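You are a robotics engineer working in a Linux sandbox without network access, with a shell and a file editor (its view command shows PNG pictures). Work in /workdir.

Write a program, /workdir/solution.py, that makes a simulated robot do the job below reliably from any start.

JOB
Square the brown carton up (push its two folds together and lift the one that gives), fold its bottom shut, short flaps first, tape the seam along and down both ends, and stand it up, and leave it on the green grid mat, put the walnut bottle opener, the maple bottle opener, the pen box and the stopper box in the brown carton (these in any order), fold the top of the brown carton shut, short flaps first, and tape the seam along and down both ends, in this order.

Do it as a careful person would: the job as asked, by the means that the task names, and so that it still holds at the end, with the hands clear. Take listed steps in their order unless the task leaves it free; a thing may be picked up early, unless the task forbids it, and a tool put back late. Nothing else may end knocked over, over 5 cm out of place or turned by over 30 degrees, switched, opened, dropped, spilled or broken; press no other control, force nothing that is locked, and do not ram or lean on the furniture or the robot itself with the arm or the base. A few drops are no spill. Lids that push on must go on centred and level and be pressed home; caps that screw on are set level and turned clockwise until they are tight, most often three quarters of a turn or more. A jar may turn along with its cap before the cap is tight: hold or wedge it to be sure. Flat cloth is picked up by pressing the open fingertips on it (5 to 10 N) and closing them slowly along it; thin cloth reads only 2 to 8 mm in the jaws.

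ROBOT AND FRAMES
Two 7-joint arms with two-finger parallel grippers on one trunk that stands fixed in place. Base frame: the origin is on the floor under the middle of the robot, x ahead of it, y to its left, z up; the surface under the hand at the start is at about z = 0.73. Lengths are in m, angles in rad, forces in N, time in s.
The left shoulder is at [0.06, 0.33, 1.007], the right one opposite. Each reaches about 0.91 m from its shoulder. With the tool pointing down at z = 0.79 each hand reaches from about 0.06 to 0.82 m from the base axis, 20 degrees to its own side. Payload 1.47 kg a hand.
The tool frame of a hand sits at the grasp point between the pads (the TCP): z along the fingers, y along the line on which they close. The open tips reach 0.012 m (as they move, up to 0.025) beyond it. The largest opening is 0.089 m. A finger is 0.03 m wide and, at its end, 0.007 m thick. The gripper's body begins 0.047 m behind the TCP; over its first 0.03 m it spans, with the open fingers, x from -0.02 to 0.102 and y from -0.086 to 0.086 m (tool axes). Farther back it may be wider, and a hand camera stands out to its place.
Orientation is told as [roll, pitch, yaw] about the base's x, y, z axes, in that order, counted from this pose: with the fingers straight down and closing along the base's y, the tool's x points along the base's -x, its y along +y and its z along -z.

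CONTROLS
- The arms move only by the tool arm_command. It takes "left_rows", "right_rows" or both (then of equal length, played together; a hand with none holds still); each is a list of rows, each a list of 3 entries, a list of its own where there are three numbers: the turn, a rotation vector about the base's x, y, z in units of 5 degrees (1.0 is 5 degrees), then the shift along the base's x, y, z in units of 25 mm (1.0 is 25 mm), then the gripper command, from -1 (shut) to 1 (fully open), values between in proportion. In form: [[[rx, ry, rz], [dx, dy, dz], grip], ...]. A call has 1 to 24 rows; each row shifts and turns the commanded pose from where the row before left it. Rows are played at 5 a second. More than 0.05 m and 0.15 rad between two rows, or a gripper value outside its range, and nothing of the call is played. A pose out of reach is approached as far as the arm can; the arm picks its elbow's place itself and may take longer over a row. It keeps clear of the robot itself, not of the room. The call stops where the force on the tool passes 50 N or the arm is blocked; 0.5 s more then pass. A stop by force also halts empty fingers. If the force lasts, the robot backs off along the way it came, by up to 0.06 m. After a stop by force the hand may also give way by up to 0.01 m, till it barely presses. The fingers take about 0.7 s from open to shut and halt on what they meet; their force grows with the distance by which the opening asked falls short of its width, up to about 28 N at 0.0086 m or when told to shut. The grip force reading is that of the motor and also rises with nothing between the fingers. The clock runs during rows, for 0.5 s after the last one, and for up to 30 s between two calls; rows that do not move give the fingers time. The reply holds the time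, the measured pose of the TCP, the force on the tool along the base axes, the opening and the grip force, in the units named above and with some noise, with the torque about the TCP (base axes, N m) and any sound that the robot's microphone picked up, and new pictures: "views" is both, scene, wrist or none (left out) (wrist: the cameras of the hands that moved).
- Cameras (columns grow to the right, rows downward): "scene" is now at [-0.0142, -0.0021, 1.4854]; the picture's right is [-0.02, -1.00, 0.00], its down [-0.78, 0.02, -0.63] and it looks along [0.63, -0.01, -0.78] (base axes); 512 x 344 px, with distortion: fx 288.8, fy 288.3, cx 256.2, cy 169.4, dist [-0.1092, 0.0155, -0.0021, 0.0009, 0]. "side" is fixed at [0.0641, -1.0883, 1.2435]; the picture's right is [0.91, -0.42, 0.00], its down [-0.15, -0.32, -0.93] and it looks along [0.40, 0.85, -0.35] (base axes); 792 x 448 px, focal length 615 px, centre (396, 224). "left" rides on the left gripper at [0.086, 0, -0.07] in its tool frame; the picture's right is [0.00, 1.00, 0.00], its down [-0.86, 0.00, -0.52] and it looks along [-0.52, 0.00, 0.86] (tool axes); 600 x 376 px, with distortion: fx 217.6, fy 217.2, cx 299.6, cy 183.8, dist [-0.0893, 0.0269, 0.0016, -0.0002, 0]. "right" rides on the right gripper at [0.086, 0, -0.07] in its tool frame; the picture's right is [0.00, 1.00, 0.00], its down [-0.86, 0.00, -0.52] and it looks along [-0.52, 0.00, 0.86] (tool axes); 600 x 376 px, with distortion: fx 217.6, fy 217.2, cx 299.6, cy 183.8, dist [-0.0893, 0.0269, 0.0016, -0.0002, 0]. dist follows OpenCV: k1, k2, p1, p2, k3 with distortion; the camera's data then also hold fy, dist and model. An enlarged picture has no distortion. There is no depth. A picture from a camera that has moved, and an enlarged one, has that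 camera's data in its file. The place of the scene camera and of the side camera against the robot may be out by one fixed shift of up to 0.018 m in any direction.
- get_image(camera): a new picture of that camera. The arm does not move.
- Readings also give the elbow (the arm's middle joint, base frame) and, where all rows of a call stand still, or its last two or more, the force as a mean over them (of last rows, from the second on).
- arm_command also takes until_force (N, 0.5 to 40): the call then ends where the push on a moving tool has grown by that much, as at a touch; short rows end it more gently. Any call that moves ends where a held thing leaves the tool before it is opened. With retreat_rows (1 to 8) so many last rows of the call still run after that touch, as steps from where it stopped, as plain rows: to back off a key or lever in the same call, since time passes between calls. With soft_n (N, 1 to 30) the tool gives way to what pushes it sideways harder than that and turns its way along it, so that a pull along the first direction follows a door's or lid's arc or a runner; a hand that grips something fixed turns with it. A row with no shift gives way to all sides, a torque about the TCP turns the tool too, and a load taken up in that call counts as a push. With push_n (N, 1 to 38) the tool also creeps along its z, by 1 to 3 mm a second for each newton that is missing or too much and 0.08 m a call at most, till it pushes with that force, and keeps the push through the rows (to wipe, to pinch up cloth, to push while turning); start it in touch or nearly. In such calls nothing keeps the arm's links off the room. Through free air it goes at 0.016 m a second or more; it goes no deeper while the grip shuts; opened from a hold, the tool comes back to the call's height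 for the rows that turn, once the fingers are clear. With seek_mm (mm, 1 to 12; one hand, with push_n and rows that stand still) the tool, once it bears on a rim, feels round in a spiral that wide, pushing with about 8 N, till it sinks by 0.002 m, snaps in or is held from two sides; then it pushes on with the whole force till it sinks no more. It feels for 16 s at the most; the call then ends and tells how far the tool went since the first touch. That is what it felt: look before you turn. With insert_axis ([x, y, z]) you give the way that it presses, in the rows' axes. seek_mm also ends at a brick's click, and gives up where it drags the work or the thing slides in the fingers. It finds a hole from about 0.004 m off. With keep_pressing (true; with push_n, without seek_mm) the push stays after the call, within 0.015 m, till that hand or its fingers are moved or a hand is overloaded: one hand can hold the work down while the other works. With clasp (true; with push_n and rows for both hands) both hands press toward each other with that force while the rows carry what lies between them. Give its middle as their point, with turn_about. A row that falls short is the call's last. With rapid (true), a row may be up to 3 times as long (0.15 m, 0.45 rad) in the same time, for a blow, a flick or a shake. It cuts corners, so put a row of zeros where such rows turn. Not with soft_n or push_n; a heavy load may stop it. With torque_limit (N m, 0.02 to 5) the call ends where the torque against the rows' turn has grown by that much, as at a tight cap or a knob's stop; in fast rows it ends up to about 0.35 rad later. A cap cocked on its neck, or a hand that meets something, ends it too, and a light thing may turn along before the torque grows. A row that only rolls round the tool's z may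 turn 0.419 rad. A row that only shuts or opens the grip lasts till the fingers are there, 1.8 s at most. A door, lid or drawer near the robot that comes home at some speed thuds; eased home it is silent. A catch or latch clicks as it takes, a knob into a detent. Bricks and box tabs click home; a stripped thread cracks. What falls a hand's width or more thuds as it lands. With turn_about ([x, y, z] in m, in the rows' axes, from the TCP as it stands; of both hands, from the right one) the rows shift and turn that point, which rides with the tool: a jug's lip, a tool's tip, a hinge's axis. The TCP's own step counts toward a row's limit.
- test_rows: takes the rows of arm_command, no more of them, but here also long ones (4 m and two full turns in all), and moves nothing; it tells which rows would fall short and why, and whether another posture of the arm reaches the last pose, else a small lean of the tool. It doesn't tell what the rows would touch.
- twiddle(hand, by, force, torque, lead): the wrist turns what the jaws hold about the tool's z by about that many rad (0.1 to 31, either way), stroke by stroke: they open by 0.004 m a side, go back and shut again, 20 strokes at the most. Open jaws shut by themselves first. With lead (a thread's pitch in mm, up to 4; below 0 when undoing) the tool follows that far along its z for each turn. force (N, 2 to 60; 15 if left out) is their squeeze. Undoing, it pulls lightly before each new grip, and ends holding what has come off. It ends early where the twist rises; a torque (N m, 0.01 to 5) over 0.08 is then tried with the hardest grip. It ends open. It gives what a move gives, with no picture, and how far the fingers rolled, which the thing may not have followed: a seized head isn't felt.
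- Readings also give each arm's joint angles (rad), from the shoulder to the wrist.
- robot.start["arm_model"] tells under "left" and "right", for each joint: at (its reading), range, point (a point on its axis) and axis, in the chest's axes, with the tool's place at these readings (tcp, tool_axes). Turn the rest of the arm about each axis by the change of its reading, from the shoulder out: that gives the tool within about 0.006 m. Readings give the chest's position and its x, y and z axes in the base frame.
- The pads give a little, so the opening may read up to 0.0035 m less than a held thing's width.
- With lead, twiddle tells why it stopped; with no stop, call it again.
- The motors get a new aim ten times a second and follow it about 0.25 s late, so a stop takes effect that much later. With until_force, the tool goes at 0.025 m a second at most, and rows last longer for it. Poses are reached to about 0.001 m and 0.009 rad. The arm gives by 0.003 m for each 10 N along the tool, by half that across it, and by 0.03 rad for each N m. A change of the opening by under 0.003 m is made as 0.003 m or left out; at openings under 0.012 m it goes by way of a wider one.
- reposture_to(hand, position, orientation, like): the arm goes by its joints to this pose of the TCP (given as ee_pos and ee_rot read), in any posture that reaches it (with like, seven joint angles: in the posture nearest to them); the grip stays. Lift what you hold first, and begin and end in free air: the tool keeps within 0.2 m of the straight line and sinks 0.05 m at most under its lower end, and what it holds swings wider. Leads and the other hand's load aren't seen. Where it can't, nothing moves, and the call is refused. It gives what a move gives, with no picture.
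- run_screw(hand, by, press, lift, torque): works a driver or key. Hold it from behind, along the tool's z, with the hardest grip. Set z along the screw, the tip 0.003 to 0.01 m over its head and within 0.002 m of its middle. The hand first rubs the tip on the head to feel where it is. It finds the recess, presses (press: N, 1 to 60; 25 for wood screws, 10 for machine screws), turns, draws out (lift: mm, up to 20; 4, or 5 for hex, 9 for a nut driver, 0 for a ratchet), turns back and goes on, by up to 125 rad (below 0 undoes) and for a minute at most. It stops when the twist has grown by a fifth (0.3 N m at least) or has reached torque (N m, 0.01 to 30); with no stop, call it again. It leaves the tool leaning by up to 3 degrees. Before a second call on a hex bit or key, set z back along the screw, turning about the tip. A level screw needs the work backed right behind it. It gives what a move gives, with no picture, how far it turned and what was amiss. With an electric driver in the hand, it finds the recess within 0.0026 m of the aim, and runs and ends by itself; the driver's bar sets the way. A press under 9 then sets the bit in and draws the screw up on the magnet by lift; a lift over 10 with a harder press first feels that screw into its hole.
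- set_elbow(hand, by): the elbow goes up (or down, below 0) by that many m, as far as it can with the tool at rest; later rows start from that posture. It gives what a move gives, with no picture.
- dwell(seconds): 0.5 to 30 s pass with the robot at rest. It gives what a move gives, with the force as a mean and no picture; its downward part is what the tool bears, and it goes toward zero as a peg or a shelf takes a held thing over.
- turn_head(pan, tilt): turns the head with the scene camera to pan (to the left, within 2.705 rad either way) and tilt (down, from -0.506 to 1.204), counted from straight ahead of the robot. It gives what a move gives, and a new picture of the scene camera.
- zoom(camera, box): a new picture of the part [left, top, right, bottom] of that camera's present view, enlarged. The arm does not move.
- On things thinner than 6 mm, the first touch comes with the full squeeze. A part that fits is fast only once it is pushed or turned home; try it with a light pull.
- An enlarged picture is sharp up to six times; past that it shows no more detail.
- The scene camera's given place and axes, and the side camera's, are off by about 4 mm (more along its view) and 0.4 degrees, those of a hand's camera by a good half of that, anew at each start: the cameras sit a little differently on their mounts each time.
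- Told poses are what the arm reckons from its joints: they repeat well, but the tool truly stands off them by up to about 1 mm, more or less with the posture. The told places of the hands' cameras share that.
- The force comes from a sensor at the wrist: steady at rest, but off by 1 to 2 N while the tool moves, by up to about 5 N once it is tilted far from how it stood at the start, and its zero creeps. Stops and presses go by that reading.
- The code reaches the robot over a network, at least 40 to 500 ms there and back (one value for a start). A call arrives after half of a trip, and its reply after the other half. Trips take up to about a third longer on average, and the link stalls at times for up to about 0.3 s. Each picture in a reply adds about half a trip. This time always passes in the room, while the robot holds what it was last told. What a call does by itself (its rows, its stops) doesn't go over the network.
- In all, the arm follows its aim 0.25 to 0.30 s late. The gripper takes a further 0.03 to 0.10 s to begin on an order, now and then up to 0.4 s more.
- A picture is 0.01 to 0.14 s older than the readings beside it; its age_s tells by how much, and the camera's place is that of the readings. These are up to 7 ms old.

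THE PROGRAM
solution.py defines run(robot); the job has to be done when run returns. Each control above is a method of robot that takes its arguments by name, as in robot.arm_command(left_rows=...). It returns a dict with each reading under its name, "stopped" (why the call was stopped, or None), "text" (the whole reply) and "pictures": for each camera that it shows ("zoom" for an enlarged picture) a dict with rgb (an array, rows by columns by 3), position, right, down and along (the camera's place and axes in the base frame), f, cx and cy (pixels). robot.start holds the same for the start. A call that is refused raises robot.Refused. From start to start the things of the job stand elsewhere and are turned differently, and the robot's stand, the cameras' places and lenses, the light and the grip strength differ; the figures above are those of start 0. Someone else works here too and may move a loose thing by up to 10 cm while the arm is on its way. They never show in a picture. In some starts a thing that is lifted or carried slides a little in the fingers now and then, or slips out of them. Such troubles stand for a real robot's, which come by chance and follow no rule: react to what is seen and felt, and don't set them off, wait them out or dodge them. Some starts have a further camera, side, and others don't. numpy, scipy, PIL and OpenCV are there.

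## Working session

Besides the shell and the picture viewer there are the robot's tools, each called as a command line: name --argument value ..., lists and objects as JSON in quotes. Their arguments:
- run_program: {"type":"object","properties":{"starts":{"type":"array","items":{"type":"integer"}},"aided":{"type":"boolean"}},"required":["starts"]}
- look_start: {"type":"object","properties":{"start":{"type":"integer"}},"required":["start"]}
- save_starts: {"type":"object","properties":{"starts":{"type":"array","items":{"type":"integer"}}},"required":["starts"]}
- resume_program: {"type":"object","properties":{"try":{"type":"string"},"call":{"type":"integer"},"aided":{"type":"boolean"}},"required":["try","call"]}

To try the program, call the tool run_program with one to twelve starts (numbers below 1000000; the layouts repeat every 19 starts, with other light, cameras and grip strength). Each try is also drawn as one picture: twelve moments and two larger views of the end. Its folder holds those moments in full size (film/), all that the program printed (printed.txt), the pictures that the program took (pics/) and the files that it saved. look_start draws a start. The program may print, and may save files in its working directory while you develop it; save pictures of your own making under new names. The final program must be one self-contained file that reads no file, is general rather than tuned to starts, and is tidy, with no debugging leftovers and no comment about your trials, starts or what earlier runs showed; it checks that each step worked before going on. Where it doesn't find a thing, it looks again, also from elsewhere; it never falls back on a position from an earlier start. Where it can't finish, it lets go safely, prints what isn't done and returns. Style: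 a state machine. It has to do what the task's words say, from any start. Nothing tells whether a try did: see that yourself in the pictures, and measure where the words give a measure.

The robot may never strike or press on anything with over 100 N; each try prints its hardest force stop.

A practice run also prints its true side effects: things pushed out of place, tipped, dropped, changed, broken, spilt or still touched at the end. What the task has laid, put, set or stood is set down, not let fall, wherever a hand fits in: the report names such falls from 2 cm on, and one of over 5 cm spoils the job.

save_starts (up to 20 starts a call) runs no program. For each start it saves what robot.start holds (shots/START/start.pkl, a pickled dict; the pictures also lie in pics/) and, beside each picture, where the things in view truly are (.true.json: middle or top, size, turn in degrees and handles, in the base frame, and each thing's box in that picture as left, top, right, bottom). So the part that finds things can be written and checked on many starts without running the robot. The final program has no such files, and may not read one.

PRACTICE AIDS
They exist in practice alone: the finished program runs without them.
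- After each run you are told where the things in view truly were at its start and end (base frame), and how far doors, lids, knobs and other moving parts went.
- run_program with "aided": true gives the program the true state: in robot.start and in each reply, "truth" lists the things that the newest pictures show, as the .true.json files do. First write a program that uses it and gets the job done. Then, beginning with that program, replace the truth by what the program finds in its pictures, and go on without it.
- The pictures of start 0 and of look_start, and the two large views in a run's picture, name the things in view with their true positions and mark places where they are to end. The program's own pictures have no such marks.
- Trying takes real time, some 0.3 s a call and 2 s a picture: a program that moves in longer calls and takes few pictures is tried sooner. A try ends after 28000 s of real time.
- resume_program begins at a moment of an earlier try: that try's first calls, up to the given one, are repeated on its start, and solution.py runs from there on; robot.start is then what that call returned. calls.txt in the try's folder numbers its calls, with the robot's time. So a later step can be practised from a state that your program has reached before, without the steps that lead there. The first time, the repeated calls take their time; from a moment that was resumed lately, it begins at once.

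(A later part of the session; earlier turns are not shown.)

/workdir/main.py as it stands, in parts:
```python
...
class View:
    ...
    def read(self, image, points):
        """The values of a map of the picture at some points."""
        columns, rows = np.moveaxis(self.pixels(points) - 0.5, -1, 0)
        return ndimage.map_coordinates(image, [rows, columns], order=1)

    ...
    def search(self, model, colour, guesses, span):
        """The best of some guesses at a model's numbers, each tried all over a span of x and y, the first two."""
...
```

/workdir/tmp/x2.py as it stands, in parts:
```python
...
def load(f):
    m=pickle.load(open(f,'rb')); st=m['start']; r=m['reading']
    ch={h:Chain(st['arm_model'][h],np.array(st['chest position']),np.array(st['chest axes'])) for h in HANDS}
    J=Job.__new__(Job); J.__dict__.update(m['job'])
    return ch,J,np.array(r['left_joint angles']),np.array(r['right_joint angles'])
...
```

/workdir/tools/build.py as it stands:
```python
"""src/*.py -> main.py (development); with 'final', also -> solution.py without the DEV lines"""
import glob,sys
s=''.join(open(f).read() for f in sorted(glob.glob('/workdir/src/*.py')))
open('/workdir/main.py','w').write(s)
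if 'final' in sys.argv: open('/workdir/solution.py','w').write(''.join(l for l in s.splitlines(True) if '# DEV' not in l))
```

```bash
cd /workdir && grep -h -B1 -A6 "tape gun slipped" runs/095*/log.txt | cut -c1-220 | head -30; cat dev.py | head -150
```

```text
85 lift_gun:1511 t208 l6N R[0.503 -0.526 0.894] F[0.4 -0.7 -0.9] w0 bb86 fb87 lb89 lw89 rb89 c[0.479, -0.17, 0.854] y-76.0 t90 stopped in row 11 (right hand): the held thing left the tool; the commanded pose is now th
!! lift_gun: the tape gun slipped out of the right hand
== review_gun
87 back_off:969 t210 l6N R[0.502 -0.526 0.894] F[0.5 -0.7 -0.9] w20 
88 back_off:973 t212 l6N R[0.495 -0.551 1.04] F[0.4 -0.5 -0.6] w20 
89 back_off:975 t216 l6N R[0.36 -0.56 1.12] F[-0.1 -0.4 -0.6] w20 q[0.0 -0.4 -0.5 1.9 -0.2 1.6 -0.5] e[-0.01 -0.36 1.3] bb85 fb87 lb89 lw89 rb89 c[0.479, -0.17, 0.854] y-76.0 t90
   see tape gun scene 1 q64/32/27/26/37 n41 [0] err [ 28.6 160.5] -42.1 sh90
== take_gun
--
130 put_gun:1606 t317 R[0.577 -0.692 0.964] F[1.1 -0.4 0.3] w0 q[-0.5 0.4 -0.2 1.6 0.2 0.9 2.0] e[0.19 -0.41 1.26]  [tape in [-64, -14, 228]] heard: thud stopped (right hand): the held thing left the tool; the commanded 
!! put_gun: the tape gun slipped out of the right hand
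== review_gun
132 back_off:969 t320 R[0.576 -0.691 0.96] F[-0.4 -0.3 0.1] w20  [tape at [697, -693, 759] y58 t0]
133 back_off:973 t321 R[0.566 -0.689 1.036] F[0.2 -0.1 -0.3] w20 
134 back_off:975 t324 R[0.36 -0.56 1.12] F[-0.3 0.0 0.0] w20 q[0.0 -0.4 -0.5 1.9 -0.2 1.6 -0.5] e[-0.01 -0.36 1.3] 
   see tape gun scene 1 q78/43/40/23/25 n81 [0] err [0.2 2.3] 0.3 sh90
== take_gun
--
356 leave_seam:1597 t824 R[0.605 -0.461 1.046] F[0.2 -0.8 -0.1] w0 bb90 bt90 fb90? ft90 lb89? lt89? lw89? rb89 rt89 map[-12, -40, 18]/10/3 sto[28, 49, 26]/7/0 wal[-11, -37, 40]/7/3 pen[-12, -24, 63]/7/3 c[0.627, -0.143, 
!! leave_seam: the tape gun slipped out of the right hand
== leave_seam
358 leave_seam:1597 t828 R[0.622 -0.615 0.954] F[0.6 -1.5 -0.6] w0  [tape at [590, -630, 779] y102 t90]
== review_gun
359 back_off:969 t829 R[0.622 -0.615 0.955] F[0.4 -1.3 -0.4] w20 
360 back_off:973 t831 R[0.59 -0.597 1.04] F[0.2 -1.1 -0.3] w20 
361 back_off:975 t834 R[0.36 -0.561 1.121] F[0.0 -0.6 -0.3] w20 q[0.0 -0.4 -0.5 1.9 -0.2 1.6 -0.5] e[-0.01 -0.36 1.3] 
"""development harness: logging, truth, state save/restore"""
import sys,os,pickle,json,time,traceback; sys.path.insert(0,'/workdir')
import numpy as np, main as M, lib
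from main import *
M.Place.rest='plate'
np.set_printoptions(precision=4,suppress=True,linewidth=220)
CAMS=pickle.load(open('/workdir/shots/0/start.pkl','rb'))
LO,HI=np.array(CAMS['arm_model']['left']['range']).T
SHOWQ=False
class Spy:
    """wraps the robot: counts calls, keeps the truth, logs"""
    def __init__(s,robot,n0=0):
        s._r=robot; s.start=robot.start; s.Refused=robot.Refused; s.n=n0; s.truth={}; s.seen=set(); s.last=robot.start; s.note(robot.start); s.showq=SHOWQ; s.at={}; s.job=None; s.goods=True; s.prev=None; s.log=open('log.txt','w')
    def note(s,r):
        if r.get('truth'): s.seen={t['name'] for t in r['truth']}
        for t in r.get('truth') or []: s.truth[t['name']]=t
        if 'left_ee_pos' in r: s.last=r
    def moved(s):
        """loose things that changed place, and the place of held things in the hand"""
        o=''; job=s.job
        for n in(*GOODS,'red tape gun','green grid mat'):
            if n not in s.seen: continue
            t=s.truth[n]; p=np.array(t.get('centre',t.get('top'))); hand=None
            for h,(name,_) in (job.arms.loads.items() if job else()):
                if name in n: hand=h
            if hand:
                R=Rotation.from_euler('xyz',s.last[hand+'_ee_rot']).as_matrix()@HAND_DOWN; p=R.T@(p-s.last[hand+'_ee_pos'])
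            k=(hand,p,t['yaw']); old=s.at.get(n)
            if old is None or old[0]!=hand or np.linalg.norm(old[1]-p)>(0.003 if hand else 0.005) or (not hand and abs((old[2]-k[2]+90)%180-90)>4):
                s.at[n]=k
                if old: o+=f" [{n.split()[-2] if 'gun' in n else n[:3]} {'in' if hand else 'at'} {np.round(p*1000).astype(int).tolist()}{'' if hand else ' y%.0f t%s'%(t['yaw'],t.get('tilt'))}]"
        return o
    def rol(s):
        J=s.job; t=s.truth.get('red tape gun')
        if not(J and J.hold and 'right' in J.arms.loads and getattr(J,'now','') in('first_end','down_end')): return ''
        old=J.arms.reading; J.arms.reading=s.last; a=J.roller_place(); p,R=J.arms.pose('right'); J.arms.reading=old; o=f' rol {a[0]*1e3:.1f} {a[1]*1e3:.1f} {a[2]:.0f}'
        if 'red tape gun' in s.seen:
            c=np.array(t['centre']); z=-R[:,2]; e=c-np.array(t['handles'][0]); e=unit(e); z=unit(z-e*(z@e)); x=turn(z,-np.degrees(np.arctan2(0.0173,0.0933)))@e; y=np.cross(z,x)
            q=J.box.local(c+0.1432*x-0.051*y); o+=f' true {q[1]*1e3:.1f} {(q[2]-TOP)*1e3:.1f} x{q[0]*1e3:.1f}'
        return o
    def ang(s):
        T=s.truth
        if 'brown carton' not in T: return ''
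        a=' '.join(''.join(w[0] for w in n.split()[2:])[:2]+'%d'%t['now']+('' if n in s.seen else '?') for n,t in sorted(T.items()) if 'now' in t and t['now'] and not n.endswith(('back wall','right wall')) and abs(t['now'])>2.5)
        if s.goods and T['brown carton']['centre'][2]<0.79 and 'pen box' in T:
            c=T['brown carton']; B=Place(*c['centre'],c['yaw']+90)
            for n in GOODS:
                d=B.axes.T@(np.array(T[n]['centre'])-B.at(-0.077,0,-0.05))
                if abs(d[0])<0.08 and abs(d[1])<0.12 and n in s.seen: a+=f" {n[:3]}{np.round(d*1000).astype(int).tolist()}/{(T[n]['yaw']-B.yaw+45)%90-45:.0f}/{T[n].get('tilt')}"
        c=T['brown carton']; a+=' c%s y%s t%s'%(c['centre'],c['yaw'],c['tilt']); k=a.replace('?',''); same=k==getattr(s,'prev',None); s.prev=k; return '' if same else a
    def __getattr__(s,name):
        f=getattr(s._r,name)
        def call(**k):
            s.n+=1
            try: r=f(**k)
            except s.Refused as e:
                print(s.n,name,'REFUSED',e,file=s.log,flush=True); raise
            s.note(r)
            if name in('arm_command','reposture_to','set_elbow'):
                fr=sys._getframe(1)
                while fr.f_back and not isinstance(fr.f_locals.get('self'),M.Job) and fr.f_code.co_filename.endswith('main.py'): fr=fr.f_back
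                o=f"{s.n} {fr.f_code.co_name}:{fr.f_lineno} t{r['clock']:.0f}"
                for h in HANDS:
                    if not(h+'_rows' in k or k.get('hand')==h):
                        if np.linalg.norm(r[h+'_ft_force'])>3: o+=f" {h[0]}{np.linalg.norm(r[h+'_ft_force']):.0f}N"
                    else:
                        q=np.array(r[h+'_joint angles']); m=np.minimum(q-LO,HI-q)
                        o+=f" {h[0].upper()}{np.round(r[h+'_ee_pos'],3).tolist()} F{np.round(r[h+'_ft_force'],1).tolist()} w{r[h+'_gripper_width']*1000:.0f}".replace(', ',' ')
                        if m.min()<0.25: o+=f' !J{m.argmin()+1}={q[m.argmin()]:.2f}'
                        if (name=='reposture_to' and k.get('hand')==h) or (s.showq and h+'_rows' in k): o+=(' q'+str(np.round(q,1).tolist())+' e'+str(np.round(r[h+'_elbow'],2).tolist())).replace(', ',' ')
                ex=[l[:260] if 'reach' in l else l[:90] for l in r['text'].split('\n') if l and not l.startswith(('clock','left_','right_','chest','head','left joints','right joints','stops so far'))]
                print(o+s.rol(),s.ang()+s.moved(),*ex,file=s.log,flush=True)
            return r
        return call
def tplace(t,flip=False):
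    yaw=t['yaw']+(90 if t['size'][1]>t['size'][0] else 0)
    return Place(*t['centre'],yaw)
def true_place(T,name):
    try:
        if name in GOODS: return tplace(T[name])
        if name==GUN: return Place(*T['red tape gun']['centre'],T['red tape gun']['yaw'])
        t=T['brown carton']; sh=T['brown carton left wall']['now']
        if name!='standing carton': return Place(*t['centre'][:2],TABLE,t['yaw']+90,sh)
        l,r=(np.array(T[f'brown carton {h} wall']['centre']) for h in HANDS)
        if (l-r)[1]<0: l,r=r,l
        d=l-r; return Place(*(l+r)/2,np.degrees(np.arctan2(d[1],d[0]))-90,sh)
    except KeyError: return None
RealEyes=M.Eyes
class TruthEyes(RealEyes):
    """the real eyes, with every look saved and compared with the truth"""
    def view(s,camera,picture):
        v=RealEyes.view(s,camera,picture); v.rec=dict(camera=camera,picture=picture,balls=s.arms.balls(camera),white=v.white,fault=s.faults[camera]); s.recs=getattr(s,'recs',[])+[v.rec]; return v
    def peek(s,name,hands,shape=None):
        s.recs=[]
        for h in hands: s.glance(h)
        if shape is not None: s.zoom(np.vstack(shape)*(1,1,0)+(0,0,s.arms.point['right'][2]-0.05),0.08)
        pickle.dump(dict(name=name,views=s.recs,truth=s.robot.truth,box=s.robot.job.box,pose={h:s.arms.pose(h) for h in HANDS},reading={k:v for k,v in s.arms.reading.items() if k!='pictures'}),open(f'p{s.robot.n:03d}_{name}.pkl','wb')); s.recs=[]
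    def gun_in_hand(s):
        s.recs=[]; n=None
        try: n=RealEyes.gun_in_hand(s); return n
        finally:
            t=s.robot.truth.get('red tape gun'); p,R=s.arms.pose('right'); o=''
            if t: c=R.T@(np.array(t['centre'])-p); e=R.T@(np.array(t['handles'][0])-p)-c; o=f"true {np.round(c*1000,1)} {np.degrees(np.arctan2(e[2],e[0])):.1f}"
            print('   hold',None if n is None else np.round(n*[1e3,1e3,1e3,1,1],1),o,file=s.robot.log,flush=True)
            pickle.dump(dict(views=s.recs,truth=s.robot.truth,pose={h:s.arms.pose(h) for h in HANDS}),open(f'p{s.robot.n:03d}_gun.pkl','wb')); s.recs=[]
    def tape_shares(s,box,hand):
        s.recs=[]; r=RealEyes.tape_shares(s,box,hand); print('   tape',hand,np.round(r,2),file=s.robot.log,flush=True)
        pickle.dump(dict(views=s.recs,truth=s.robot.truth,box=box),open(f'p{s.robot.n:03d}_tape.pkl','wb')); s.recs=[]; return r
    def contents(s,box):
        s.recs=[]; r=RealEyes.contents(s,box); pickle.dump(dict(views=s.recs,truth=s.robot.truth,box=box,map=r),open(f'p{s.robot.n:03d}_inside.pkl','wb')); s.recs=[]; return r
    def calibrate(s,views):
        m=RealEyes.calibrate(s,views); t=s.robot.truth.get('green grid mat'); pickle.dump(dict(views=s.recs,truth=s.robot.truth),open('v_cal.pkl','wb')); s.recs=[]
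        print('   cal',np.round((m.point-t['top'])[:2]*1000,1) if t else m.point,round(m.yaw,2),{c[0]:np.round(f*1000,1).tolist() for c,f in s.faults.items()},file=s.robot.log); return m
    def seek(s,name,views,guess,*a,**k):
        r=None; s.recs=[]; s.shares=[]
        try: r=RealEyes.seek(s,name,views,guess,*a,**k); return r
        finally:
            t=true_place(s.robot.truth,name); pickle.dump(dict(name=name,views=s.recs,guess=guess,true=t,truth=s.robot.truth,got=r),open(f'v{s.robot.n:03d}_{name.split()[0]}.pkl','wb'))
            o='none' if r is None else f"n{r.score} {np.round(r.form).astype(int).tolist()} "+(f"at {np.round(r.place.point[:2],3)} {r.place.yaw:.0f}" if t is None else f"err {np.round((r.place.point-t.point)[:2]*1000,1)} {(r.place.yaw-t.yaw+90)%180-90:.1f} sh{t.shear:.0f}")
            print('   see',name,s.recs[-1]['camera'] if s.recs else '',len(s.recs),'q'+'/'.join('%.0f'%(100*q) for q in s.shares),o,file=s.robot.log,flush=True); s.recs=[]
def snap(job,name,pt=None,rad=0.2,cam='side'):
    pt=job.box.point+0.04*EZ if pt is None else pt
    c=CAMS['pictures'][cam]; u=lib.proj(c,pt); d=(pt-c['position'])@c['along']; k=c['f']*rad/d; H,W=c['rgb'].shape[:2]
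    try: lib.save(job.robot.zoom(camera=cam,box=[int(b) for b in(max(0,u[0]-k*W/H),max(0,u[1]-k),min(W,u[0]+k*W/H),min(H,u[1]+k))])['pictures']['zoom'],name)
    except job.robot.Refused: pass
SKIP=('robot','arms','eyes')
def drive(robot,resume=None,state='survey',until='stop',truth=True,snaps=True,after=None,force=None,patch=None):
    mem=pickle.load(open(resume,'rb')) if resume else None
    spy=Spy(robot,mem['n'] if mem else 0)
    M.Eyes=TruthEyes
    if mem: spy.start=dict(mem['start'],**{k:v for k,v in robot.start.items() if k!='pictures'}); spy.start.update({k:v for k,v in mem['reading'].items() if k not in robot.start})
    job=spy.job=M.Job(spy)
    if mem:
        job.__dict__.update(mem['job']); job.arms.point,job.arms.axes,job.arms.opening,job.arms.loads=mem['arms']; state=mem['state']; spy.truth={**mem['truth'],**spy.truth}
        job.eyes.__dict__.update(mem.get('eyes',{})); state=force or state; job.__dict__.update(patch or {})
    t0=time.time(); said=[]; M.print=lambda *a:print(*a,file=spy.log) if a[0].startswith('   ') else (said.append(a),print('!!',*a),print('!!',*a,file=spy.log))
    try:
        while True:
            pickle.dump(dict(n=spy.n,state=state,job={k:v for k,v in job.__dict__.items() if k not in SKIP},arms=(job.arms.point,job.arms.axes,job.arms.opening,job.arms.loads),truth=spy.truth,
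                eyes={k:v for k,v in job.eyes.__dict__.items() if k not in('robot','r','arms','recs')},
                reading={k:v for k,v in job.arms.reading.items() if k!='pictures'},start={k:v for k,v in spy.start.items() if k!='pictures'}),open(f'm{spy.n:03d}_{state}.pkl','wb'))
            if state in(until,'stop'): break
            print(f'{spy.n}:{state}',end=' '); print('==',state,file=spy.log)
            old=job.now=state; nf=len(said); state=job.step(state)
            if (snaps or len(said)>nf and state!='stop') and job.box is not None: snap(job,f's{spy.n:03d}_{old}')
        if after: after(job)
    except Trouble as e:
        print('TROUBLE',e); print('TROUBLE',e,file=spy.log); snap(job,'s999',job.mat.point+0.15*EZ,0.3)
    except Exception: traceback.print_exc(file=sys.stdout)
    spy.log.close(); print('real',round(time.time()-t0))
```

```bash
cd /workdir && cat > tools/falls.py <<'E'
import glob,re,pickle
for f in sorted(glob.glob('runs/*/log.txt')):
    if int(f.split('/')[1][:3])<50: continue
    L=open(f).read().split('\n')
    for i,l in enumerate(L):
        if 'tape gun slipped' in l and l.startswith('!!'):
            prev=[x for x in L[max(0,i-3):i] if re.match(r'\d+ ',x)][-1]
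            R=re.search(r'R\[([^\]]*)\]',prev)
            at=next((re.search(r'tape at (\[[^\]]*\] y\S+ t\d+)',x).group(1) for x in L[i-1:i+25] if 'tape at' in x),None)
            st=int(f.split('/')[1].split('start')[1])
            try:
                T=pickle.load(open(sorted(glob.glob(f.replace('log.txt','m*_make_room.pkl')))[0],'rb'))['job']['mat'].point.round(2)[:2]
            except Exception: T=None
            print(f.split('/')[1],prev.split()[1].split(':')[0],prev.split()[2],R and R.group(1),'->',at,'mat',T)
E
python3 tools/falls.py | cut -c1-150 | head -70
```

```text
054_start29 leave_seam t933 0.596 -0.457 1.027 -> [642, -453, 759] y103 t0 mat [ 0.49 -0.06]
057_start52 leave_seam t848 0.652 -0.558 1.063 -> [673, -550, 759] y74 t0 mat [ 0.54 -0.21]
061_start62 leave_seam t327 0.677 -0.592 1.094 -> [745, -509, 759] y89 t0 mat [ 0.54 -0.21]
069_start100 put_gun t321 0.507 -0.574 0.843 -> [590, -499, 759] y-9 t0 mat [ 0.54 -0.21]
069_start103 lift_gun t202 0.609 -0.477 0.89 -> [639, -358, 759] y-5 t0 mat [ 0.59 -0.16]
069_start103 lift_gun t701 0.617 -0.518 0.938 -> [707, -441, 759] y47 t0 mat [ 0.59 -0.16]
069_start104 lift_gun t681 0.51 -0.601 0.888 -> [573, -512, 759] y0 t0 mat [ 0.54 -0.26]
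069_start104 put_gun t910 0.571 -0.694 0.984 -> [632, -828, 759] y-18 t0 mat [ 0.54 -0.26]
069_start104 put_gun t942 0.489 -0.606 0.947 -> [561, -639, 759] y9 t0 mat [ 0.54 -0.26]
069_start107 first_end t232 0.625 -0.508 1.03 -> [733, -404, 759] y93 t0 mat [ 0.54 -0.26]
069_start113 lift_gun t708 0.616 -0.548 0.951 -> [712, -485, 759] y22 t0 mat [ 0.64 -0.16]
069_start113 put_gun t742 0.593 -0.551 0.809 -> [628, -470, 759] y-4 t0 mat [ 0.64 -0.16]
069_start113 leave_seam t932 0.626 -0.608 0.954 -> [695, -330, 757] y13 t176 mat [ 0.64 -0.16]
075_start114 put_gun t852 0.618 -0.535 0.963 -> [653, -435, 759] y-24 t0 mat [ 0.59 -0.16]
075_start129 first_end t213 0.623 -0.452 1.007 -> [527, -539, 757] y108 t176 mat [ 0.59 -0.21]
075_start129 flip_gun t248 0.532 -0.613 1.06 -> [717, -565, 759] y106 t0 mat [ 0.59 -0.21]
075_start140 leave_seam t362 0.654 -0.532 1.07 -> [647, -578, 776] y90 t90 mat [ 0.64 -0.11]
079_start158 leave_seam t800 0.622 -0.534 1.017 -> [630, -579, 779] y101 t90 mat [ 0.54 -0.21]
079_start162 leave_seam t859 0.583 -0.405 1.042 -> [669, -575, 759] y77 t0 mat [ 0.49 -0.06]
083_start172 first_end t750 0.62 -0.524 0.961 -> None mat [ 0.54 -0.21]
088_start172 lift_gun t972 0.611 -0.625 0.938 -> [777, -675, 759] y64 t0 mat None
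091_start177 first_end t221 0.624 -0.506 1.035 -> [703, -415, 759] y81 t0 mat [ 0.54 -0.21]
091_start179 lift_gun t216 0.614 -0.507 0.92 -> [620, -460, 759] y15 t0 mat [ 0.59 -0.16]
091_start180 put_gun t843 0.503 -0.608 0.959 -> [564, -537, 759] y-13 t0 mat [ 0.54 -0.26]
091_start182 lift_gun t238 0.511 -0.428 0.881 -> [556, -353, 759] y-12 t0 mat [ 0.54 -0.06]
091_start182 first_end t332 0.624 -0.399 1.008 -> [662, -474, 779] y122 t90 mat [ 0.54 -0.06]
091_start182 first_end t654 0.618 -0.381 0.997 -> [648, -476, 779] y104 t90 mat [ 0.54 -0.06]
091_start182 lift_gun t892 0.518 -0.433 0.888 -> [571, -334, 759] y16 t0 mat [ 0.54 -0.06]
091_start183 put_gun t340 0.535 -0.645 0.947 -> [633, -611, 759] y34 t0 mat [ 0.54 -0.26]
092_start188 put_gun t823 0.55 -0.63 0.944 -> [588, -579, 759] y-12 t0 mat [ 0.54 -0.21]
092_start189 leave_seam t947 0.635 -0.589 0.968 -> [573, -436, 757] y43 t176 mat [ 0.64 -0.16]
092_start194 lift_gun t214 0.537 -0.448 0.9 -> [554, -306, 759] y-21 t0 mat [ 0.54 -0.06]
092_start194 leave_seam t383 0.63 -0.439 1.11 -> [643, -519, 757] y110 t175 mat [ 0.54 -0.06]
094_start206 put_gun t861 0.489 -0.533 0.81 -> [549, -457, 759] y-32 t0 mat [ 0.54 -0.16]
095_start215 lift_gun t208 0.503 -0.526 0.894 -> [562, -349, 759] y-46 t0 mat [ 0.54 -0.21]
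095_start221 put_gun t317 0.577 -0.692 0.964 -> [697, -693, 759] y58 t0 mat [ 0.54 -0.26]
095_start221 leave_seam t824 0.605 -0.461 1.046 -> [590, -630, 779] y102 t90 mat [ 0.54 -0.26]
096_start229 leave_seam t794 0.61 -0.487 1.039 -> [500, -634, 757] y175 t176 mat [ 0.54 -0.21]
096_start229 put_gun t888 0.549 -0.619 0.827 -> [606, -546, 759] y0 t0 mat [ 0.54 -0.21]
096_start230 first_end t924 0.665 -0.538 0.957 -> [670, -560, 779] y93 t90 mat [ 0.64 -0.26]
096_start235 put_gun t342 0.584 -0.464 0.9 -> [710, -448, 759] y17 t0 mat [ 0.64 -0.11]
097_start239 lift_gun t242 0.508 -0.424 0.799 -> [562, -374, 759] y0 t0 mat [ 0.54 -0.06]
097_start239 leave_seam t411 0.637 -0.516 1.03 -> [633, -458, 779] y90 t90 mat [ 0.54 -0.06]
097_start242 first_end t235 0.627 -0.594 0.967 -> [891, -529, 759] y164 t0 mat [ 0.54 -0.21]
097_start242 put_gun t495 0.542 -0.566 0.836 -> [587, -489, 759] y26 t0 mat [ 0.54 -0.21]
097_start243 put_gun t362 0.561 -0.577 0.961 -> [624, -478, 759] y-4 t0 mat [ 0.59 -0.21]
097_start243 lift_gun t858 0.616 -0.636 0.939 -> [817, -745, 759] y71 t0 mat [ 0.59 -0.21]
099_start250 lift_gun t854 0.594 -0.509 0.943 -> None mat [ 0.54 -0.11]
099_start253 put_gun t375 0.482 -0.536 0.953 -> [568, -406, 759] y-54 t0 mat [ 0.54 -0.21]
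```

```bash
cd /workdir && grep -h '^!!' runs/09[4-9]*/log.txt | sed 's/[0-9.]*//g' | sort | uniq -c | sort -rn | head -30; grep -l "\[gre at" runs/*/log.txt | head; cp tmp/wrapper.py solution.py; cat solution.py; python3 tools/build.py
```

```text
     60 !! The job is done
      7 !! put_gun: the tape gun slipped out of the right hand
      5 !! pick: the walnut bottle opener slipped out of the left hand
      5 !! pick: a hand met something on its way
      4 !! lift_gun: the tape gun slipped out of the right hand
      3 !! retrieve: the left hand did not get hold of the pen box
      3 !! leave_seam: the tape gun slipped out of the right hand
      2 !! pick: the left hand did not get hold of the stopper box
      2 !! lift_gun: the tape gun is not in the fingers as it should be
      2 !! first_end: the tape gun slipped out of the right hand
      1 !! the tape does not cover the seam and both ends
      1 !! the pen box stays in the carton as it fell
      1 !! stow: the walnut bottle opener slipped out of the left hand
      1 !! stow: the walnut bottle opener met something on its way down
      1 !! stow: the pen box slipped out of the left hand
      1 !! stow: the left hand met something on its way into the carton
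      1 !! seam: the right hand found nothing to press on
      1 !! review_gun: the tape gun was not found
      1 !! put_gun: it found no way there; nothing moved
      1 !! pick: the stopper box slipped out of the left hand
      1 !! pick: the pen box slipped out of the left hand
      1 !! pick: the maple bottle opener slipped out of the left hand
      1 !! pick: the left hand did not get hold of the walnut bottle opener
      1 !! pick: the left hand did not get hold of the pen box
      1 !! fetch: the walnut bottle opener slipped out of the left hand
import sys; sys.path.insert(0,'/workdir')
from dev import *
def run(robot): drive(robot,snaps=False)
```

run_program --starts '[258,259,260,261,262,263,264,265,266,267,268,269]' --aided true

```text
start 258: the program ran to its end; ended at 846 s after 360 calls; force stops 0; side effects: none; picture: runs/104_start258/film.png
truly, at the start (base frame, m): brown carton middle [0.538, 0.015, 0.732], turned -90.0 degrees; green grid mat top [0.538, -0.06, 0.73], turned -90.0 degrees; walnut bottle opener middle [0.473, 0.205, 0.741], turned -90.0 degrees; brown carton inside top [0.496, 0.015, 0.808], turned -90.0 degrees; maple bottle opener middle [0.619, 0.257, 0.741], turned -126.0 degrees; pen box middle [0.458, 0.369, 0.743], turned -96.0 degrees; stopper box middle [0.756, 0.285, 0.749], turned -48.0 degrees; brown carton back bottom flap middle [0.452, -0.135, 0.741], turned to 0.0 degrees (shut 90.0, open 0.0); brown carton right bottom flap middle [0.456, -0.17, 0.734], turned to -0.0 degrees (shut 90.0, open 0.0); brown carton back wall middle [0.538, -0.135, 0.741], turned to 178.0 degrees (shut 90.0, open 0.0); brown carton front bottom flap middle [0.452, 0.015, 0.732], turned to 0.0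 degrees (shut 90.0, open 0.0); brown carton back top flap middle [0.624, -0.135, 0.741], turned to 0.0 degrees (shut 90.0, open 0.0); brown carton left bottom flap middle [0.456, 0.05, 0.738], turned to 0.0 degrees (shut 90.0, open 0.0); brown carton left wall middle [0.538, 0.05, 0.738], turned to 2.0 degrees (shut 90.0, open 0.0); brown carton front top flap middle [0.624, 0.015, 0.732], turned to 0.0 degrees (shut 90.0, open 0.0); brown carton left top flap middle [0.62, 0.05, 0.738], turned to 0.0 degrees (shut 90.0, open 0.0)
truly, at the end (base frame, m): brown carton middle [0.623, -0.086, 0.78], turned -78.0 degrees; green grid mat top [0.538, -0.06, 0.73], turned -90.0 degrees; walnut bottle opener middle [0.546, -0.145, 0.77], turned -161.0 degrees; brown carton inside top [0.548, -0.101, 0.738], turned -78.0 degrees; maple bottle opener middle [0.547, -0.146, 0.748], turned -159.0 degrees; pen box middle [0.541, -0.13, 0.794], turned -162.0 degrees; stopper box middle [0.573, -0.047, 0.756], turned 109.0 degrees
truly, parts that move: brown carton back bottom flap turns from 90 (shut) to 0 (open) degrees: 0 at the start, -13.1 to 90.3 on the way, 90 at the end; brown carton right bottom flap turns from 90 (shut) to 0 (open) degrees: -0 at the start, -0.1 to 91 on the way, 89.7 at the end; brown carton back wall turns from 90 (shut) to 0 (open) degrees: 178 at the start, 45.9 to 178 on the way, 90.1 at the end; brown carton front bottom flap turns from 90 (shut) to 0 (open) degrees: 0 at the start, 0 to 90.3 on the way, 90 at the end; brown carton back top flap turns from 90 (shut) to 0 (open) degrees: 0 at the start, -1.7 to 90.3 on the way, 90.2 at the end; brown carton left bottom flap turns from 90 (shut) to 0 (open) degrees: 0 at the start, -0.3 to 91.3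 on the way, 89.7 at the end; brown carton left wall turns from 90 (shut) to 0 (open) degrees: 2 at the start, 2 to 134.1 on the way, 89.9 at the end; brown carton front top flap turns from 90 (shut) to 0 (open) degrees: 0 at the start, -1.5 to 90.3 on the way, 90.2 at the end
0:survey 11:find_things 16:make_room 17:square 36:upend 46:overfold 55:short_flaps 64:long_flaps 72:shut 76:take_gun 84:lift_gun 89:first_end 109:seam 116:last_end 121:down_end 126:leave_seam 131:put_gun 141:check_tape 149:turn_over 165:seek_good 172:pick 179:stow 189:seek_good 194:pick 201:stow 212:seek_good 217:pick 224:stow 234:seek_good 239:pick 246:stow 256:seek_good 262:short_flaps 271:long_flaps 279:shut 283:take_gun 291:lift_gun 296:first_end 317:seam 325:last_end 329:down_end 335:leave_seam 340:put_gun 350:check_tape 358:finish 360:report !! The job is done.
real 1029

start 259: the program ran to its end; ended at 1027 s after 441 calls; force stops 0; side effects: none; picture: runs/104_start259/film.png
truly, at the start (base frame, m): brown carton middle [0.538, -0.185, 0.732], turned -90.0 degrees; green grid mat top [0.538, -0.26, 0.73], turned -90.0 degrees; walnut bottle opener middle [0.473, 0.005, 0.741], turned -90.0 degrees; brown carton inside top [0.496, -0.185, 0.808], turned -90.0 degrees; maple bottle opener middle [0.477, 0.143, 0.741], turned 144.0 degrees; pen box middle [0.603, 0.055, 0.743], turned -180.0 degrees; stopper box middle [0.738, 0.028, 0.749], turned -173.0 degrees; brown carton back wall middle [0.538, -0.335, 0.741], turned to 178.0 degrees (shut 90.0, open 0.0); brown carton right wall middle [0.538, -0.37, 0.734], turned to 2.0 degrees (shut 90.0, open 0.0); brown carton back top flap middle [0.624, -0.335, 0.741], turned to 0.0 degrees (shut 90.0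, open 0.0); brown carton right top flap middle [0.62, -0.37, 0.734], turned to -0.0 degrees (shut 90.0, open 0.0); brown carton back bottom flap middle [0.452, -0.335, 0.741], turned to 0.0 degrees (shut 90.0, open 0.0); brown carton right bottom flap middle [0.456, -0.37, 0.734], turned to -0.0 degrees (shut 90.0, open 0.0); red tape gun middle [0.562, -0.573, 0.759], turned 5.0 degrees; brown carton front top flap middle [0.624, -0.185, 0.732], turned to 0.0 degrees (shut 90.0, open 0.0); brown carton front bottom flap middle [0.452, -0.185, 0.732], turned to 0.0 degrees (shut 90.0, open 0.0)
truly, at the end (base frame, m): brown carton middle [0.619, -0.152, 0.78], turned -79.0 degrees; green grid mat top [0.538, -0.26, 0.73], turned -90.0 degrees; walnut bottle opener middle [0.538, -0.204, 0.77], turned -162.0 degrees; brown carton inside top [0.544, -0.167, 0.738], turned -79.0 degrees; maple bottle opener middle [0.54, -0.209, 0.748], turned 20.0 degrees; pen box middle [0.534, -0.187, 0.793], turned -162.0 degrees; stopper box middle [0.562, -0.109, 0.756], turned 108.0 degrees; catcher bottom middle [0.588, 0.577, 0.762], turned -90.0 degrees; red tape gun middle [0.573, -0.571, 0.759], turned 6.0 degrees; notched catcher side middle [0.588, 0.625, 0.766], turned -90.0 degrees; notched catcher side middle [0.588, 0.673, 0.766], turned -90.0 degrees
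truly, parts that move: brown carton back wall turns from 90 (shut) to 0 (open) degrees: 178 at the start, 45 to 178 on the way, 90.3 at the end; brown carton right wall turns from 90 (shut) to 0 (open) degrees: 2 at the start, 2 to 135 on the way, 89.7 at the end; brown carton back top flap turns from 90 (shut) to 0 (open) degrees: 0 at the start, -1.5 to 90.3 on the way, 90.2 at the end; brown carton right top flap turns from 90 (shut) to 0 (open) degrees: -0 at the start, -0 to 91.6 on the way, 89.9 at the end; brown carton back bottom flap turns from 90 (shut) to 0 (open) degrees: 0 at the start, -13.4 to 90.3 on the way, 90 at the end; brown carton right bottom flap turns from 90 (shut) to 0 (open) degrees: -0 at the start, -0.9 to 92.2 on the way, 89.7 at the end; brown carton front top flap turns from 90 (shut) to 0 (open) degrees: 0 at the start, -1.6 to 90.3 on the way, 90.2 at the end; brown carton front bottom flap turns from 90 (shut) to 0 (open) degrees: 0 at the start, 0 to 90.3 on the way, 90 at the end
0:survey 11:find_things 16:make_room 17:square 36:upend 45:overfold 54:short_flaps 63:long_flaps 71:shut 76:take_gun 84:lift_gun 89:first_end 109:seam 116:last_end 121:down_end 128:leave_seam 133:put_gun 143:check_tape 151:turn_over 167:seek_good 174:pick 181:stow 191:seek_good 196:pick 203:fetch 209:pick 216:stow 227:seek_good 232:pick 239:stow 253:seek_good 258:pick 265:stow !! stow: the pen box slipped out of the left hand
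267:review_goods 267:review_carton 272:seek_good 279:pick !! pick: the pen box slipped out of the left hand
287:review_goods 287:review_carton 292:seek_good 299:pick 306:stow !! stow: the pen box slipped out of the left hand
308:review_goods 308:review_carton 313:seek_good 320:pick 327:stow 337:seek_good 343:short_flaps 352:long_flaps 360:shut 364:take_gun 372:lift_gun 377:first_end 395:seam 404:last_end 409:down_end 416:leave_seam 421:put_gun 431:check_tape 439:finish 441:report !! The job is done.
real 1127

start 260: the program ran to its end; ended at 868 s after 372 calls; force stops 0; side effects: none; picture: runs/104_start260/film.png
truly, at the start (base frame, m): brown carton middle [0.569, -0.078, 0.732], turned -110.0 degrees; green grid mat top [0.588, -0.11, 0.73], turned -90.0 degrees; walnut bottle opener middle [0.505, 0.165, 0.741], turned -121.0 degrees; brown carton inside top [0.529, -0.064, 0.808], turned -110.0 degrees; maple bottle opener middle [0.491, 0.307, 0.741], turned 119.0 degrees; pen box middle [0.669, 0.28, 0.743], turned -5.0 degrees; stopper box middle [0.789, 0.199, 0.749], turned 59.0 degrees; brown carton left wall middle [0.581, -0.045, 0.738], turned to 2.0 degrees (shut 90.0, open 0.0); brown carton back wall middle [0.518, -0.219, 0.741], turned to 178.0 degrees (shut 90.0, open 0.0); brown carton front bottom flap middle [0.488, -0.049, 0.732], turned to 0.0 degrees (shut 90.0, open 0.0); brown carton left bottom flap middle [0.503, -0.017, 0.738], turned to 0.0 degrees (shut 90.0, open 0.0); brown carton front top flap middle [0.65, -0.108, 0.732], turned to 0.0 degrees (shut 90.0, open 0.0); brown carton back bottom flap middle [0.436, -0.19, 0.741], turned to 0.0 degrees (shut 90.0, open 0.0); brown carton left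 top flap middle [0.658, -0.073, 0.738], turned to 0.0 degrees (shut 90.0, open 0.0); brown carton back top flap middle [0.599, -0.248, 0.741], turned to 0.0 degrees (shut 90.0, open 0.0); brown carton right bottom flap middle [0.428, -0.224, 0.734], turned to -0.0 degrees (shut 90.0, open 0.0)
truly, at the end (base frame, m): brown carton middle [0.62, -0.131, 0.78], turned -76.0 degrees; green grid mat top [0.588, -0.11, 0.73], turned -90.0 degrees; walnut bottle opener middle [0.544, -0.185, 0.77], turned -160.0 degrees; brown carton inside top [0.546, -0.15, 0.738], turned -76.0 degrees; maple bottle opener middle [0.543, -0.192, 0.748], turned 19.0 degrees; pen box middle [0.537, -0.172, 0.793], turned -159.0 degrees; stopper box middle [0.561, -0.093, 0.756], turned -69.0 degrees
truly, parts that move: brown carton left wall turns from 90 (shut) to 0 (open) degrees: 2 at the start, 2 to 133.9 on the way, 89.8 at the end; brown carton back wall turns from 90 (shut) to 0 (open) degrees: 178 at the start, 46.1 to 178 on the way, 90.2 at the end; brown carton front bottom flap turns from 90 (shut) to 0 (open) degrees: 0 at the start, 0 to 90.3 on the way, 90 at the end; brown carton left bottom flap turns from 90 (shut) to 0 (open) degrees: 0 at the start, -0.1 to 90.5 on the way, 89.7 at the end; brown carton front top flap turns from 90 (shut) to 0 (open) degrees: 0 at the start, -1.7 to 90.3 on the way, 90.2 at the end; brown carton back bottom flap turns from 90 (shut) to 0 (open) degrees: 0 at the start, -13.8 to 90.3 on the way, 90 at the end; brown carton left top flap turns from 90 (shut) to 0 (open) degrees: 0 at the start, -1.3 to 92.2 on the way, 89.9 at the end; brown carton back top flap turns from 90 (shut) to 0 (open) degrees: 0 at the start, -1.9 to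 90.3 on the way, 90.2 at the end
0:survey 11:find_things 16:make_room 17:square 36:upend 46:overfold 54:short_flaps 63:long_flaps 71:shut 76:take_gun 84:lift_gun 89:first_end 106:seam 114:last_end 119:down_end 125:leave_seam 130:put_gun 140:check_tape 148:turn_over 164:seek_good 171:pick 178:stow 188:seek_good 193:pick 200:fetch 206:pick 213:stow 224:seek_good 229:pick 236:stow 246:seek_good 251:pick 258:stow 268:seek_good 274:short_flaps 283:long_flaps 291:shut 295:take_gun 303:lift_gun 308:first_end 328:seam 336:last_end 341:down_end 347:leave_seam 352:put_gun 362:check_tape 370:finish 372:report !! The job is done.
real 1040

start 261: the program ran to its end; ended at 855 s after 387 calls; force stops 0; side effects: none; picture: runs/104_start261/film.png
truly, at the start (base frame, m): brown carton middle [0.586, -0.155, 0.732], turned -87.0 degrees; green grid mat top [0.538, -0.21, 0.73], turned -90.0 degrees; walnut bottle opener middle [0.539, 0.045, 0.741], turned -98.0 degrees; brown carton inside top [0.544, -0.156, 0.808], turned -87.0 degrees; maple bottle opener middle [0.526, 0.178, 0.741], turned 73.0 degrees; pen box middle [0.702, 0.049, 0.743], turned -106.0 degrees; stopper box middle [0.723, 0.208, 0.749], turned 49.0 degrees; brown carton back bottom flap middle [0.506, -0.308, 0.741], turned to 0.0 degrees (shut 90.0, open 0.0); brown carton left bottom flap middle [0.502, -0.123, 0.738], turned to 0.0 degrees (shut 90.0, open 0.0); brown carton front bottom flap middle [0.5, -0.158, 0.732], turned to 0.0 degrees (shut 90.0, open 0.0); brown carton right bottom flap middle [0.512, -0.343, 0.734], turned to -0.0 degrees (shut 90.0, open 0.0); brown carton left wall middle [0.584, -0.119, 0.738], turned to 2.0 degrees (shut 90.0, open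 0.0); brown carton back wall middle [0.592, -0.304, 0.741], turned to 178.0 degrees (shut 90.0, open 0.0); brown carton right wall middle [0.594, -0.34, 0.734], turned to 2.0 degrees (shut 90.0, open 0.0); brown carton left top flap middle [0.667, -0.116, 0.738], turned to 0.0 degrees (shut 90.0, open 0.0); red tape gun middle [0.572, -0.496, 0.759], turned 30.0 degrees
truly, at the end (base frame, m): brown carton middle [0.618, -0.133, 0.78], turned -78.0 degrees; green grid mat top [0.538, -0.21, 0.73], turned -90.0 degrees; walnut bottle opener middle [0.54, -0.191, 0.77], turned -161.0 degrees; brown carton inside top [0.543, -0.149, 0.738], turned -78.0 degrees; maple bottle opener middle [0.541, -0.196, 0.748], turned 24.0 degrees; pen box middle [0.535, -0.176, 0.794], turned -161.0 degrees; stopper box middle [0.565, -0.091, 0.756], turned 109.0 degrees; catcher bottom middle [0.588, 0.627, 0.762], turned -90.0 degrees; red tape gun middle [0.572, -0.496, 0.759], turned 30.0 degrees; notched catcher side middle [0.588, 0.675, 0.766], turned -90.0 degrees
truly, parts that move: brown carton back bottom flap turns from 90 (shut) to 0 (open) degrees: 0 at the start, -13.8 to 90.3 on the way, 90 at the end; brown carton left bottom flap turns from 90 (shut) to 0 (open) degrees: 0 at the start, -0.1 to 91 on the way, 89.7 at the end; brown carton front bottom flap turns from 90 (shut) to 0 (open) degrees: 0 at the start, 0 to 90.3 on the way, 90 at the end; brown carton right bottom flap turns from 90 (shut) to 0 (open) degrees: -0 at the start, -0.4 to 91.3 on the way, 89.7 at the end; brown carton left wall turns from 90 (shut) to 0 (open) degrees: 2 at the start, 2 to 134 on the way, 89.8 at the end; brown carton back wall turns from 90 (shut) to 0 (open) degrees: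 178 at the start, 46 to 178 on the way, 90.2 at the end; brown carton right wall turns from 90 (shut) to 0 (open) degrees: 2 at the start, 2 to 134 on the way, 89.8 at the end; brown carton left top flap turns from 90 (shut) to 0 (open) degrees: 0 at the start, -1.4 to 91.4 on the way, 89.9 at the end
0:survey 11:find_things 16:make_room 25:make_room 26:square 45:upend 54:overfold 62:short_flaps 71:long_flaps 79:shut 84:take_gun 92:lift_gun 97:first_end 116:seam 123:last_end 128:down_end 133:leave_seam 138:put_gun 148:check_tape 156:turn_over 172:seek_good 179:pick 186:stow 196:seek_good 201:pick !! pick: the left hand did not get hold of the stopper box
208:review_goods 208:review_carton 213:seek_good 220:pick 227:stow 238:seek_good 243:pick 250:stow 260:seek_good 265:pick 272:stow 282:seek_good 288:short_flaps 297:long_flaps 305:shut 310:take_gun 318:lift_gun 323:first_end 343:seam 351:last_end 356:down_end 362:leave_seam 367:put_gun 377:check_tape 385:finish 387:report !! The job is done.
real 1033

start 262: the program ran to its end; ended at 876 s after 376 calls; force stops 0; side effects: none; picture: runs/104_start262/film.png
truly, at the start (base frame, m): brown carton middle [0.588, -0.135, 0.732], turned -90.0 degrees; green grid mat top [0.588, -0.21, 0.73], turned -90.0 degrees; walnut bottle opener middle [0.578, 0.137, 0.741], turned -4.0 degrees; brown carton inside top [0.546, -0.135, 0.808], turned -90.0 degrees; maple bottle opener middle [0.493, 0.168, 0.741], turned -161.0 degrees; pen box middle [0.653, 0.105, 0.743], turned -180.0 degrees; stopper box middle [0.766, 0.155, 0.749], turned -45.0 degrees; brown carton back wall middle [0.588, -0.285, 0.741], turned to 178.0 degrees (shut 90.0, open 0.0); brown carton back bottom flap middle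 [0.502, -0.285, 0.741], turned to 0.0 degrees (shut 90.0, open 0.0); brown carton right bottom flap middle [0.506, -0.32, 0.734], turned to -0.0 degrees (shut 90.0, open 0.0); brown carton back top flap middle [0.674, -0.285, 0.741], turned to 0.0 degrees (shut 90.0, open 0.0); brown carton front bottom flap middle [0.502, -0.135, 0.732], turned to 0.0 degrees (shut 90.0, open 0.0); brown carton left wall middle [0.588, -0.1, 0.738], turned to 2.0 degrees (shut 90.0, open 0.0); brown carton left bottom flap middle [0.506, -0.1, 0.738], turned to 0.0 degrees (shut 90.0, open 0.0); brown carton front top flap middle [0.674, -0.135, 0.732], turned to 0.0 degrees (shut 90.0, open 0.0); brown carton left top flap middle [0.67, -0.1, 0.738], turned to 0.0 degrees (shut 90.0, open 0.0)
truly, at the end (base frame, m): brown carton middle [0.617, -0.133, 0.78], turned -79.0 degrees; green grid mat top [0.588, -0.21, 0.73], turned -90.0 degrees; walnut bottle opener middle [0.538, -0.184, 0.77], turned 16.0 degrees; brown carton inside top [0.542, -0.149, 0.738], turned -79.0 degrees; maple bottle opener middle [0.538, -0.189, 0.748], turned -159.0 degrees; pen box middle [0.532, -0.17, 0.793], turned -160.0 degrees; stopper box middle [0.565, -0.09, 0.756], turned -72.0 degrees
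truly, parts that move: brown carton back wall turns from 90 (shut) to 0 (open) degrees: 178 at the start, 45.6 to 178 on the way, 90.3 at the end; brown carton back bottom flap turns from 90 (shut) to 0 (open) degrees: 0 at the start, -13.7 to 90.3 on the way, 90 at the end; brown carton right bottom flap turns from 90 (shut) to 0 (open) degrees: -0 at the start, -0 to 91.5 on the way, 89.7 at the end; brown carton back top flap turns from 90 (shut) to 0 (open) degrees: 0 at the start, -2.4 to 90.3 on the way, 90.2 at the end; brown carton front bottom flap turns from 90 (shut) to 0 (open) degrees: 0 at the start, 0 to 90.3 on the way, 90 at the end; brown carton left wall turns from 90 (shut) to 0 (open) degrees: 2 at the start, 2 to 134.4 on the way, 89.7 at the end; brown carton left bottom flap turns from 90 (shut) to 0 (open) degrees: 0 at the start, -0.7 to 91.5 on the way, 89.7 at the end; brown carton front top flap turns from 90 (shut) to 0 (open) degrees: 0 at the start, -1.4 to 90.3 on the way, 90.2 at the end
0:survey 11:find_things 16:make_room 17:square 36:upend 46:overfold 54:short_flaps 63:long_flaps 71:shut 76:take_gun 84:lift_gun 89:first_end 109:seam 117:last_end 122:down_end 128:leave_seam 134:put_gun 144:check_tape 152:turn_over 168:seek_good 175:pick 182:stow 192:seek_good 197:pick 204:fetch 210:pick 217:stow 228:seek_good 233:pick 240:stow 250:seek_good 255:pick 262:stow 272:seek_good 278:short_flaps 287:long_flaps 295:shut 300:take_gun 308:lift_gun 313:first_end 332:seam 340:last_end 345:down_end 351:leave_seam 356:put_gun 366:check_tape 374:finish 376:report !! The job is done.
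real 1054

start 263: the program ran to its end; ended at 918 s after 392 calls; force stops 0; side effects: none; picture: runs/104_start263/film.png
truly, at the start (base frame, m): brown carton middle [0.514, -0.198, 0.732], turned -82.0 degrees; green grid mat top [0.538, -0.16, 0.73], turned -90.0 degrees; walnut bottle opener middle [0.45, 0.081, 0.741], turned -125.0 degrees; brown carton inside top [0.472, -0.203, 0.808], turned -82.0 degrees; maple bottle opener middle [0.536, 0.315, 0.741], turned 5.0 degrees; pen box middle [0.73, 0.128, 0.743], turned -8.0 degrees; stopper box middle [0.844, 0.06, 0.749], turned 179.0 degrees; brown carton left bottom flap middle [0.427, -0.174, 0.738], turned to 0.0 degrees (shut 90.0, open 0.0); brown carton front bottom flap middle [0.428, -0.209, 0.732], turned to 0.0 degrees (shut 90.0, open 0.0); brown carton back bottom flap middle [0.448, -0.357, 0.741], turned to 0.0 degrees (shut 90.0, open 0.0); brown carton left wall middle [0.509, -0.163, 0.738], turned to 2.0 degrees (shut 90.0, open 0.0); brown carton back wall middle [0.533, -0.346, 0.741], turned to 178.0 degrees (shut 90.0, open 0.0); brown carton left top flap middle [0.591, -0.152, 0.738], turned to 0.0 degrees (shut 90.0, open 0.0); brown carton front top flap middle [0.599, -0.186, 0.732], turned to 0.0 degrees (shut 90.0, open 0.0); brown carton back top flap middle [0.619, -0.335, 0.741], turned to 0.0 degrees (shut 90.0, open 0.0); red tape gun middle [0.558, -0.504, 0.759], turned -16.0 degrees
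truly, at the end (base frame, m): brown carton middle [0.617, -0.132, 0.78], turned -77.0 degrees; green grid mat top [0.538, -0.16, 0.73], turned -90.0 degrees; walnut bottle opener middle [0.539, -0.186, 0.77], turned -161.0 degrees; brown carton inside top [0.542, -0.149, 0.738], turned -77.0 degrees; maple bottle opener middle [0.539, -0.188, 0.748], turned 19.0 degrees; pen box middle [0.533, -0.171, 0.793], turned 19.0 degrees; stopper box middle [0.559, -0.092, 0.756], turned 110.0 degrees; red tape gun middle [0.56, -0.504, 0.759], turned -16.0 degrees
truly, parts that move: brown carton left bottom flap turns from 90 (shut) to 0 (open) degrees: 0 at the start, -1 to 91.5 on the way, 89.7 at the end; brown carton front bottom flap turns from 90 (shut) to 0 (open) degrees: 0 at the start, 0 to 90.3 on the way, 90 at the end; brown carton back bottom flap turns from 90 (shut) to 0 (open) degrees: 0 at the start, -13.1 to 90.3 on the way, 90 at the end; brown carton left wall turns from 90 (shut) to 0 (open) degrees: 2 at the start, 2 to 134.5 on the way, 89.8 at the end; brown carton back wall turns from 90 (shut) to 0 (open) degrees: 178 at the start, 45.5 to 178 on the way, 90.2 at the end; brown carton left top flap turns from 90 (shut) to 0 (open) degrees: 0 at the start, -1.4 to 90.8 on the way, 89.9 at the end; brown carton front top flap turns from 90 (shut) to 0 (open) degrees: 0 at the start, -1.6 to 90.3 on the way, 90.2 at the end; brown carton back top flap turns from 90 (shut) to 0 (open) degrees: 0 at the start, -2.1 to 90.3 on the way, 90.2 at the end
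0:survey 11:find_things 16:make_room 26:make_room 27:square 46:upend 56:overfold 64:short_flaps 73:long_flaps 81:shut 86:take_gun 94:lift_gun 99:first_end 120:seam 126:last_end 131:down_end 137:leave_seam 143:put_gun 153:check_tape 161:turn_over 177:seek_good 184:pick 191:stow 201:seek_good 206:pick 213:fetch 220:pick 227:stow 238:seek_good 243:pick 250:stow 262:seek_good 267:pick 274:stow 284:seek_good 290:short_flaps 299:long_flaps 307:shut 311:take_gun 319:lift_gun 324:first_end 345:seam 356:last_end 361:down_end 367:leave_seam 372:put_gun 382:check_tape 390:finish 392:report !! The job is done.
real 1064

start 264: the program ran to its end; ended at 895 s after 382 calls; force stops 0; side effects: none; picture: runs/104_start264/film.png
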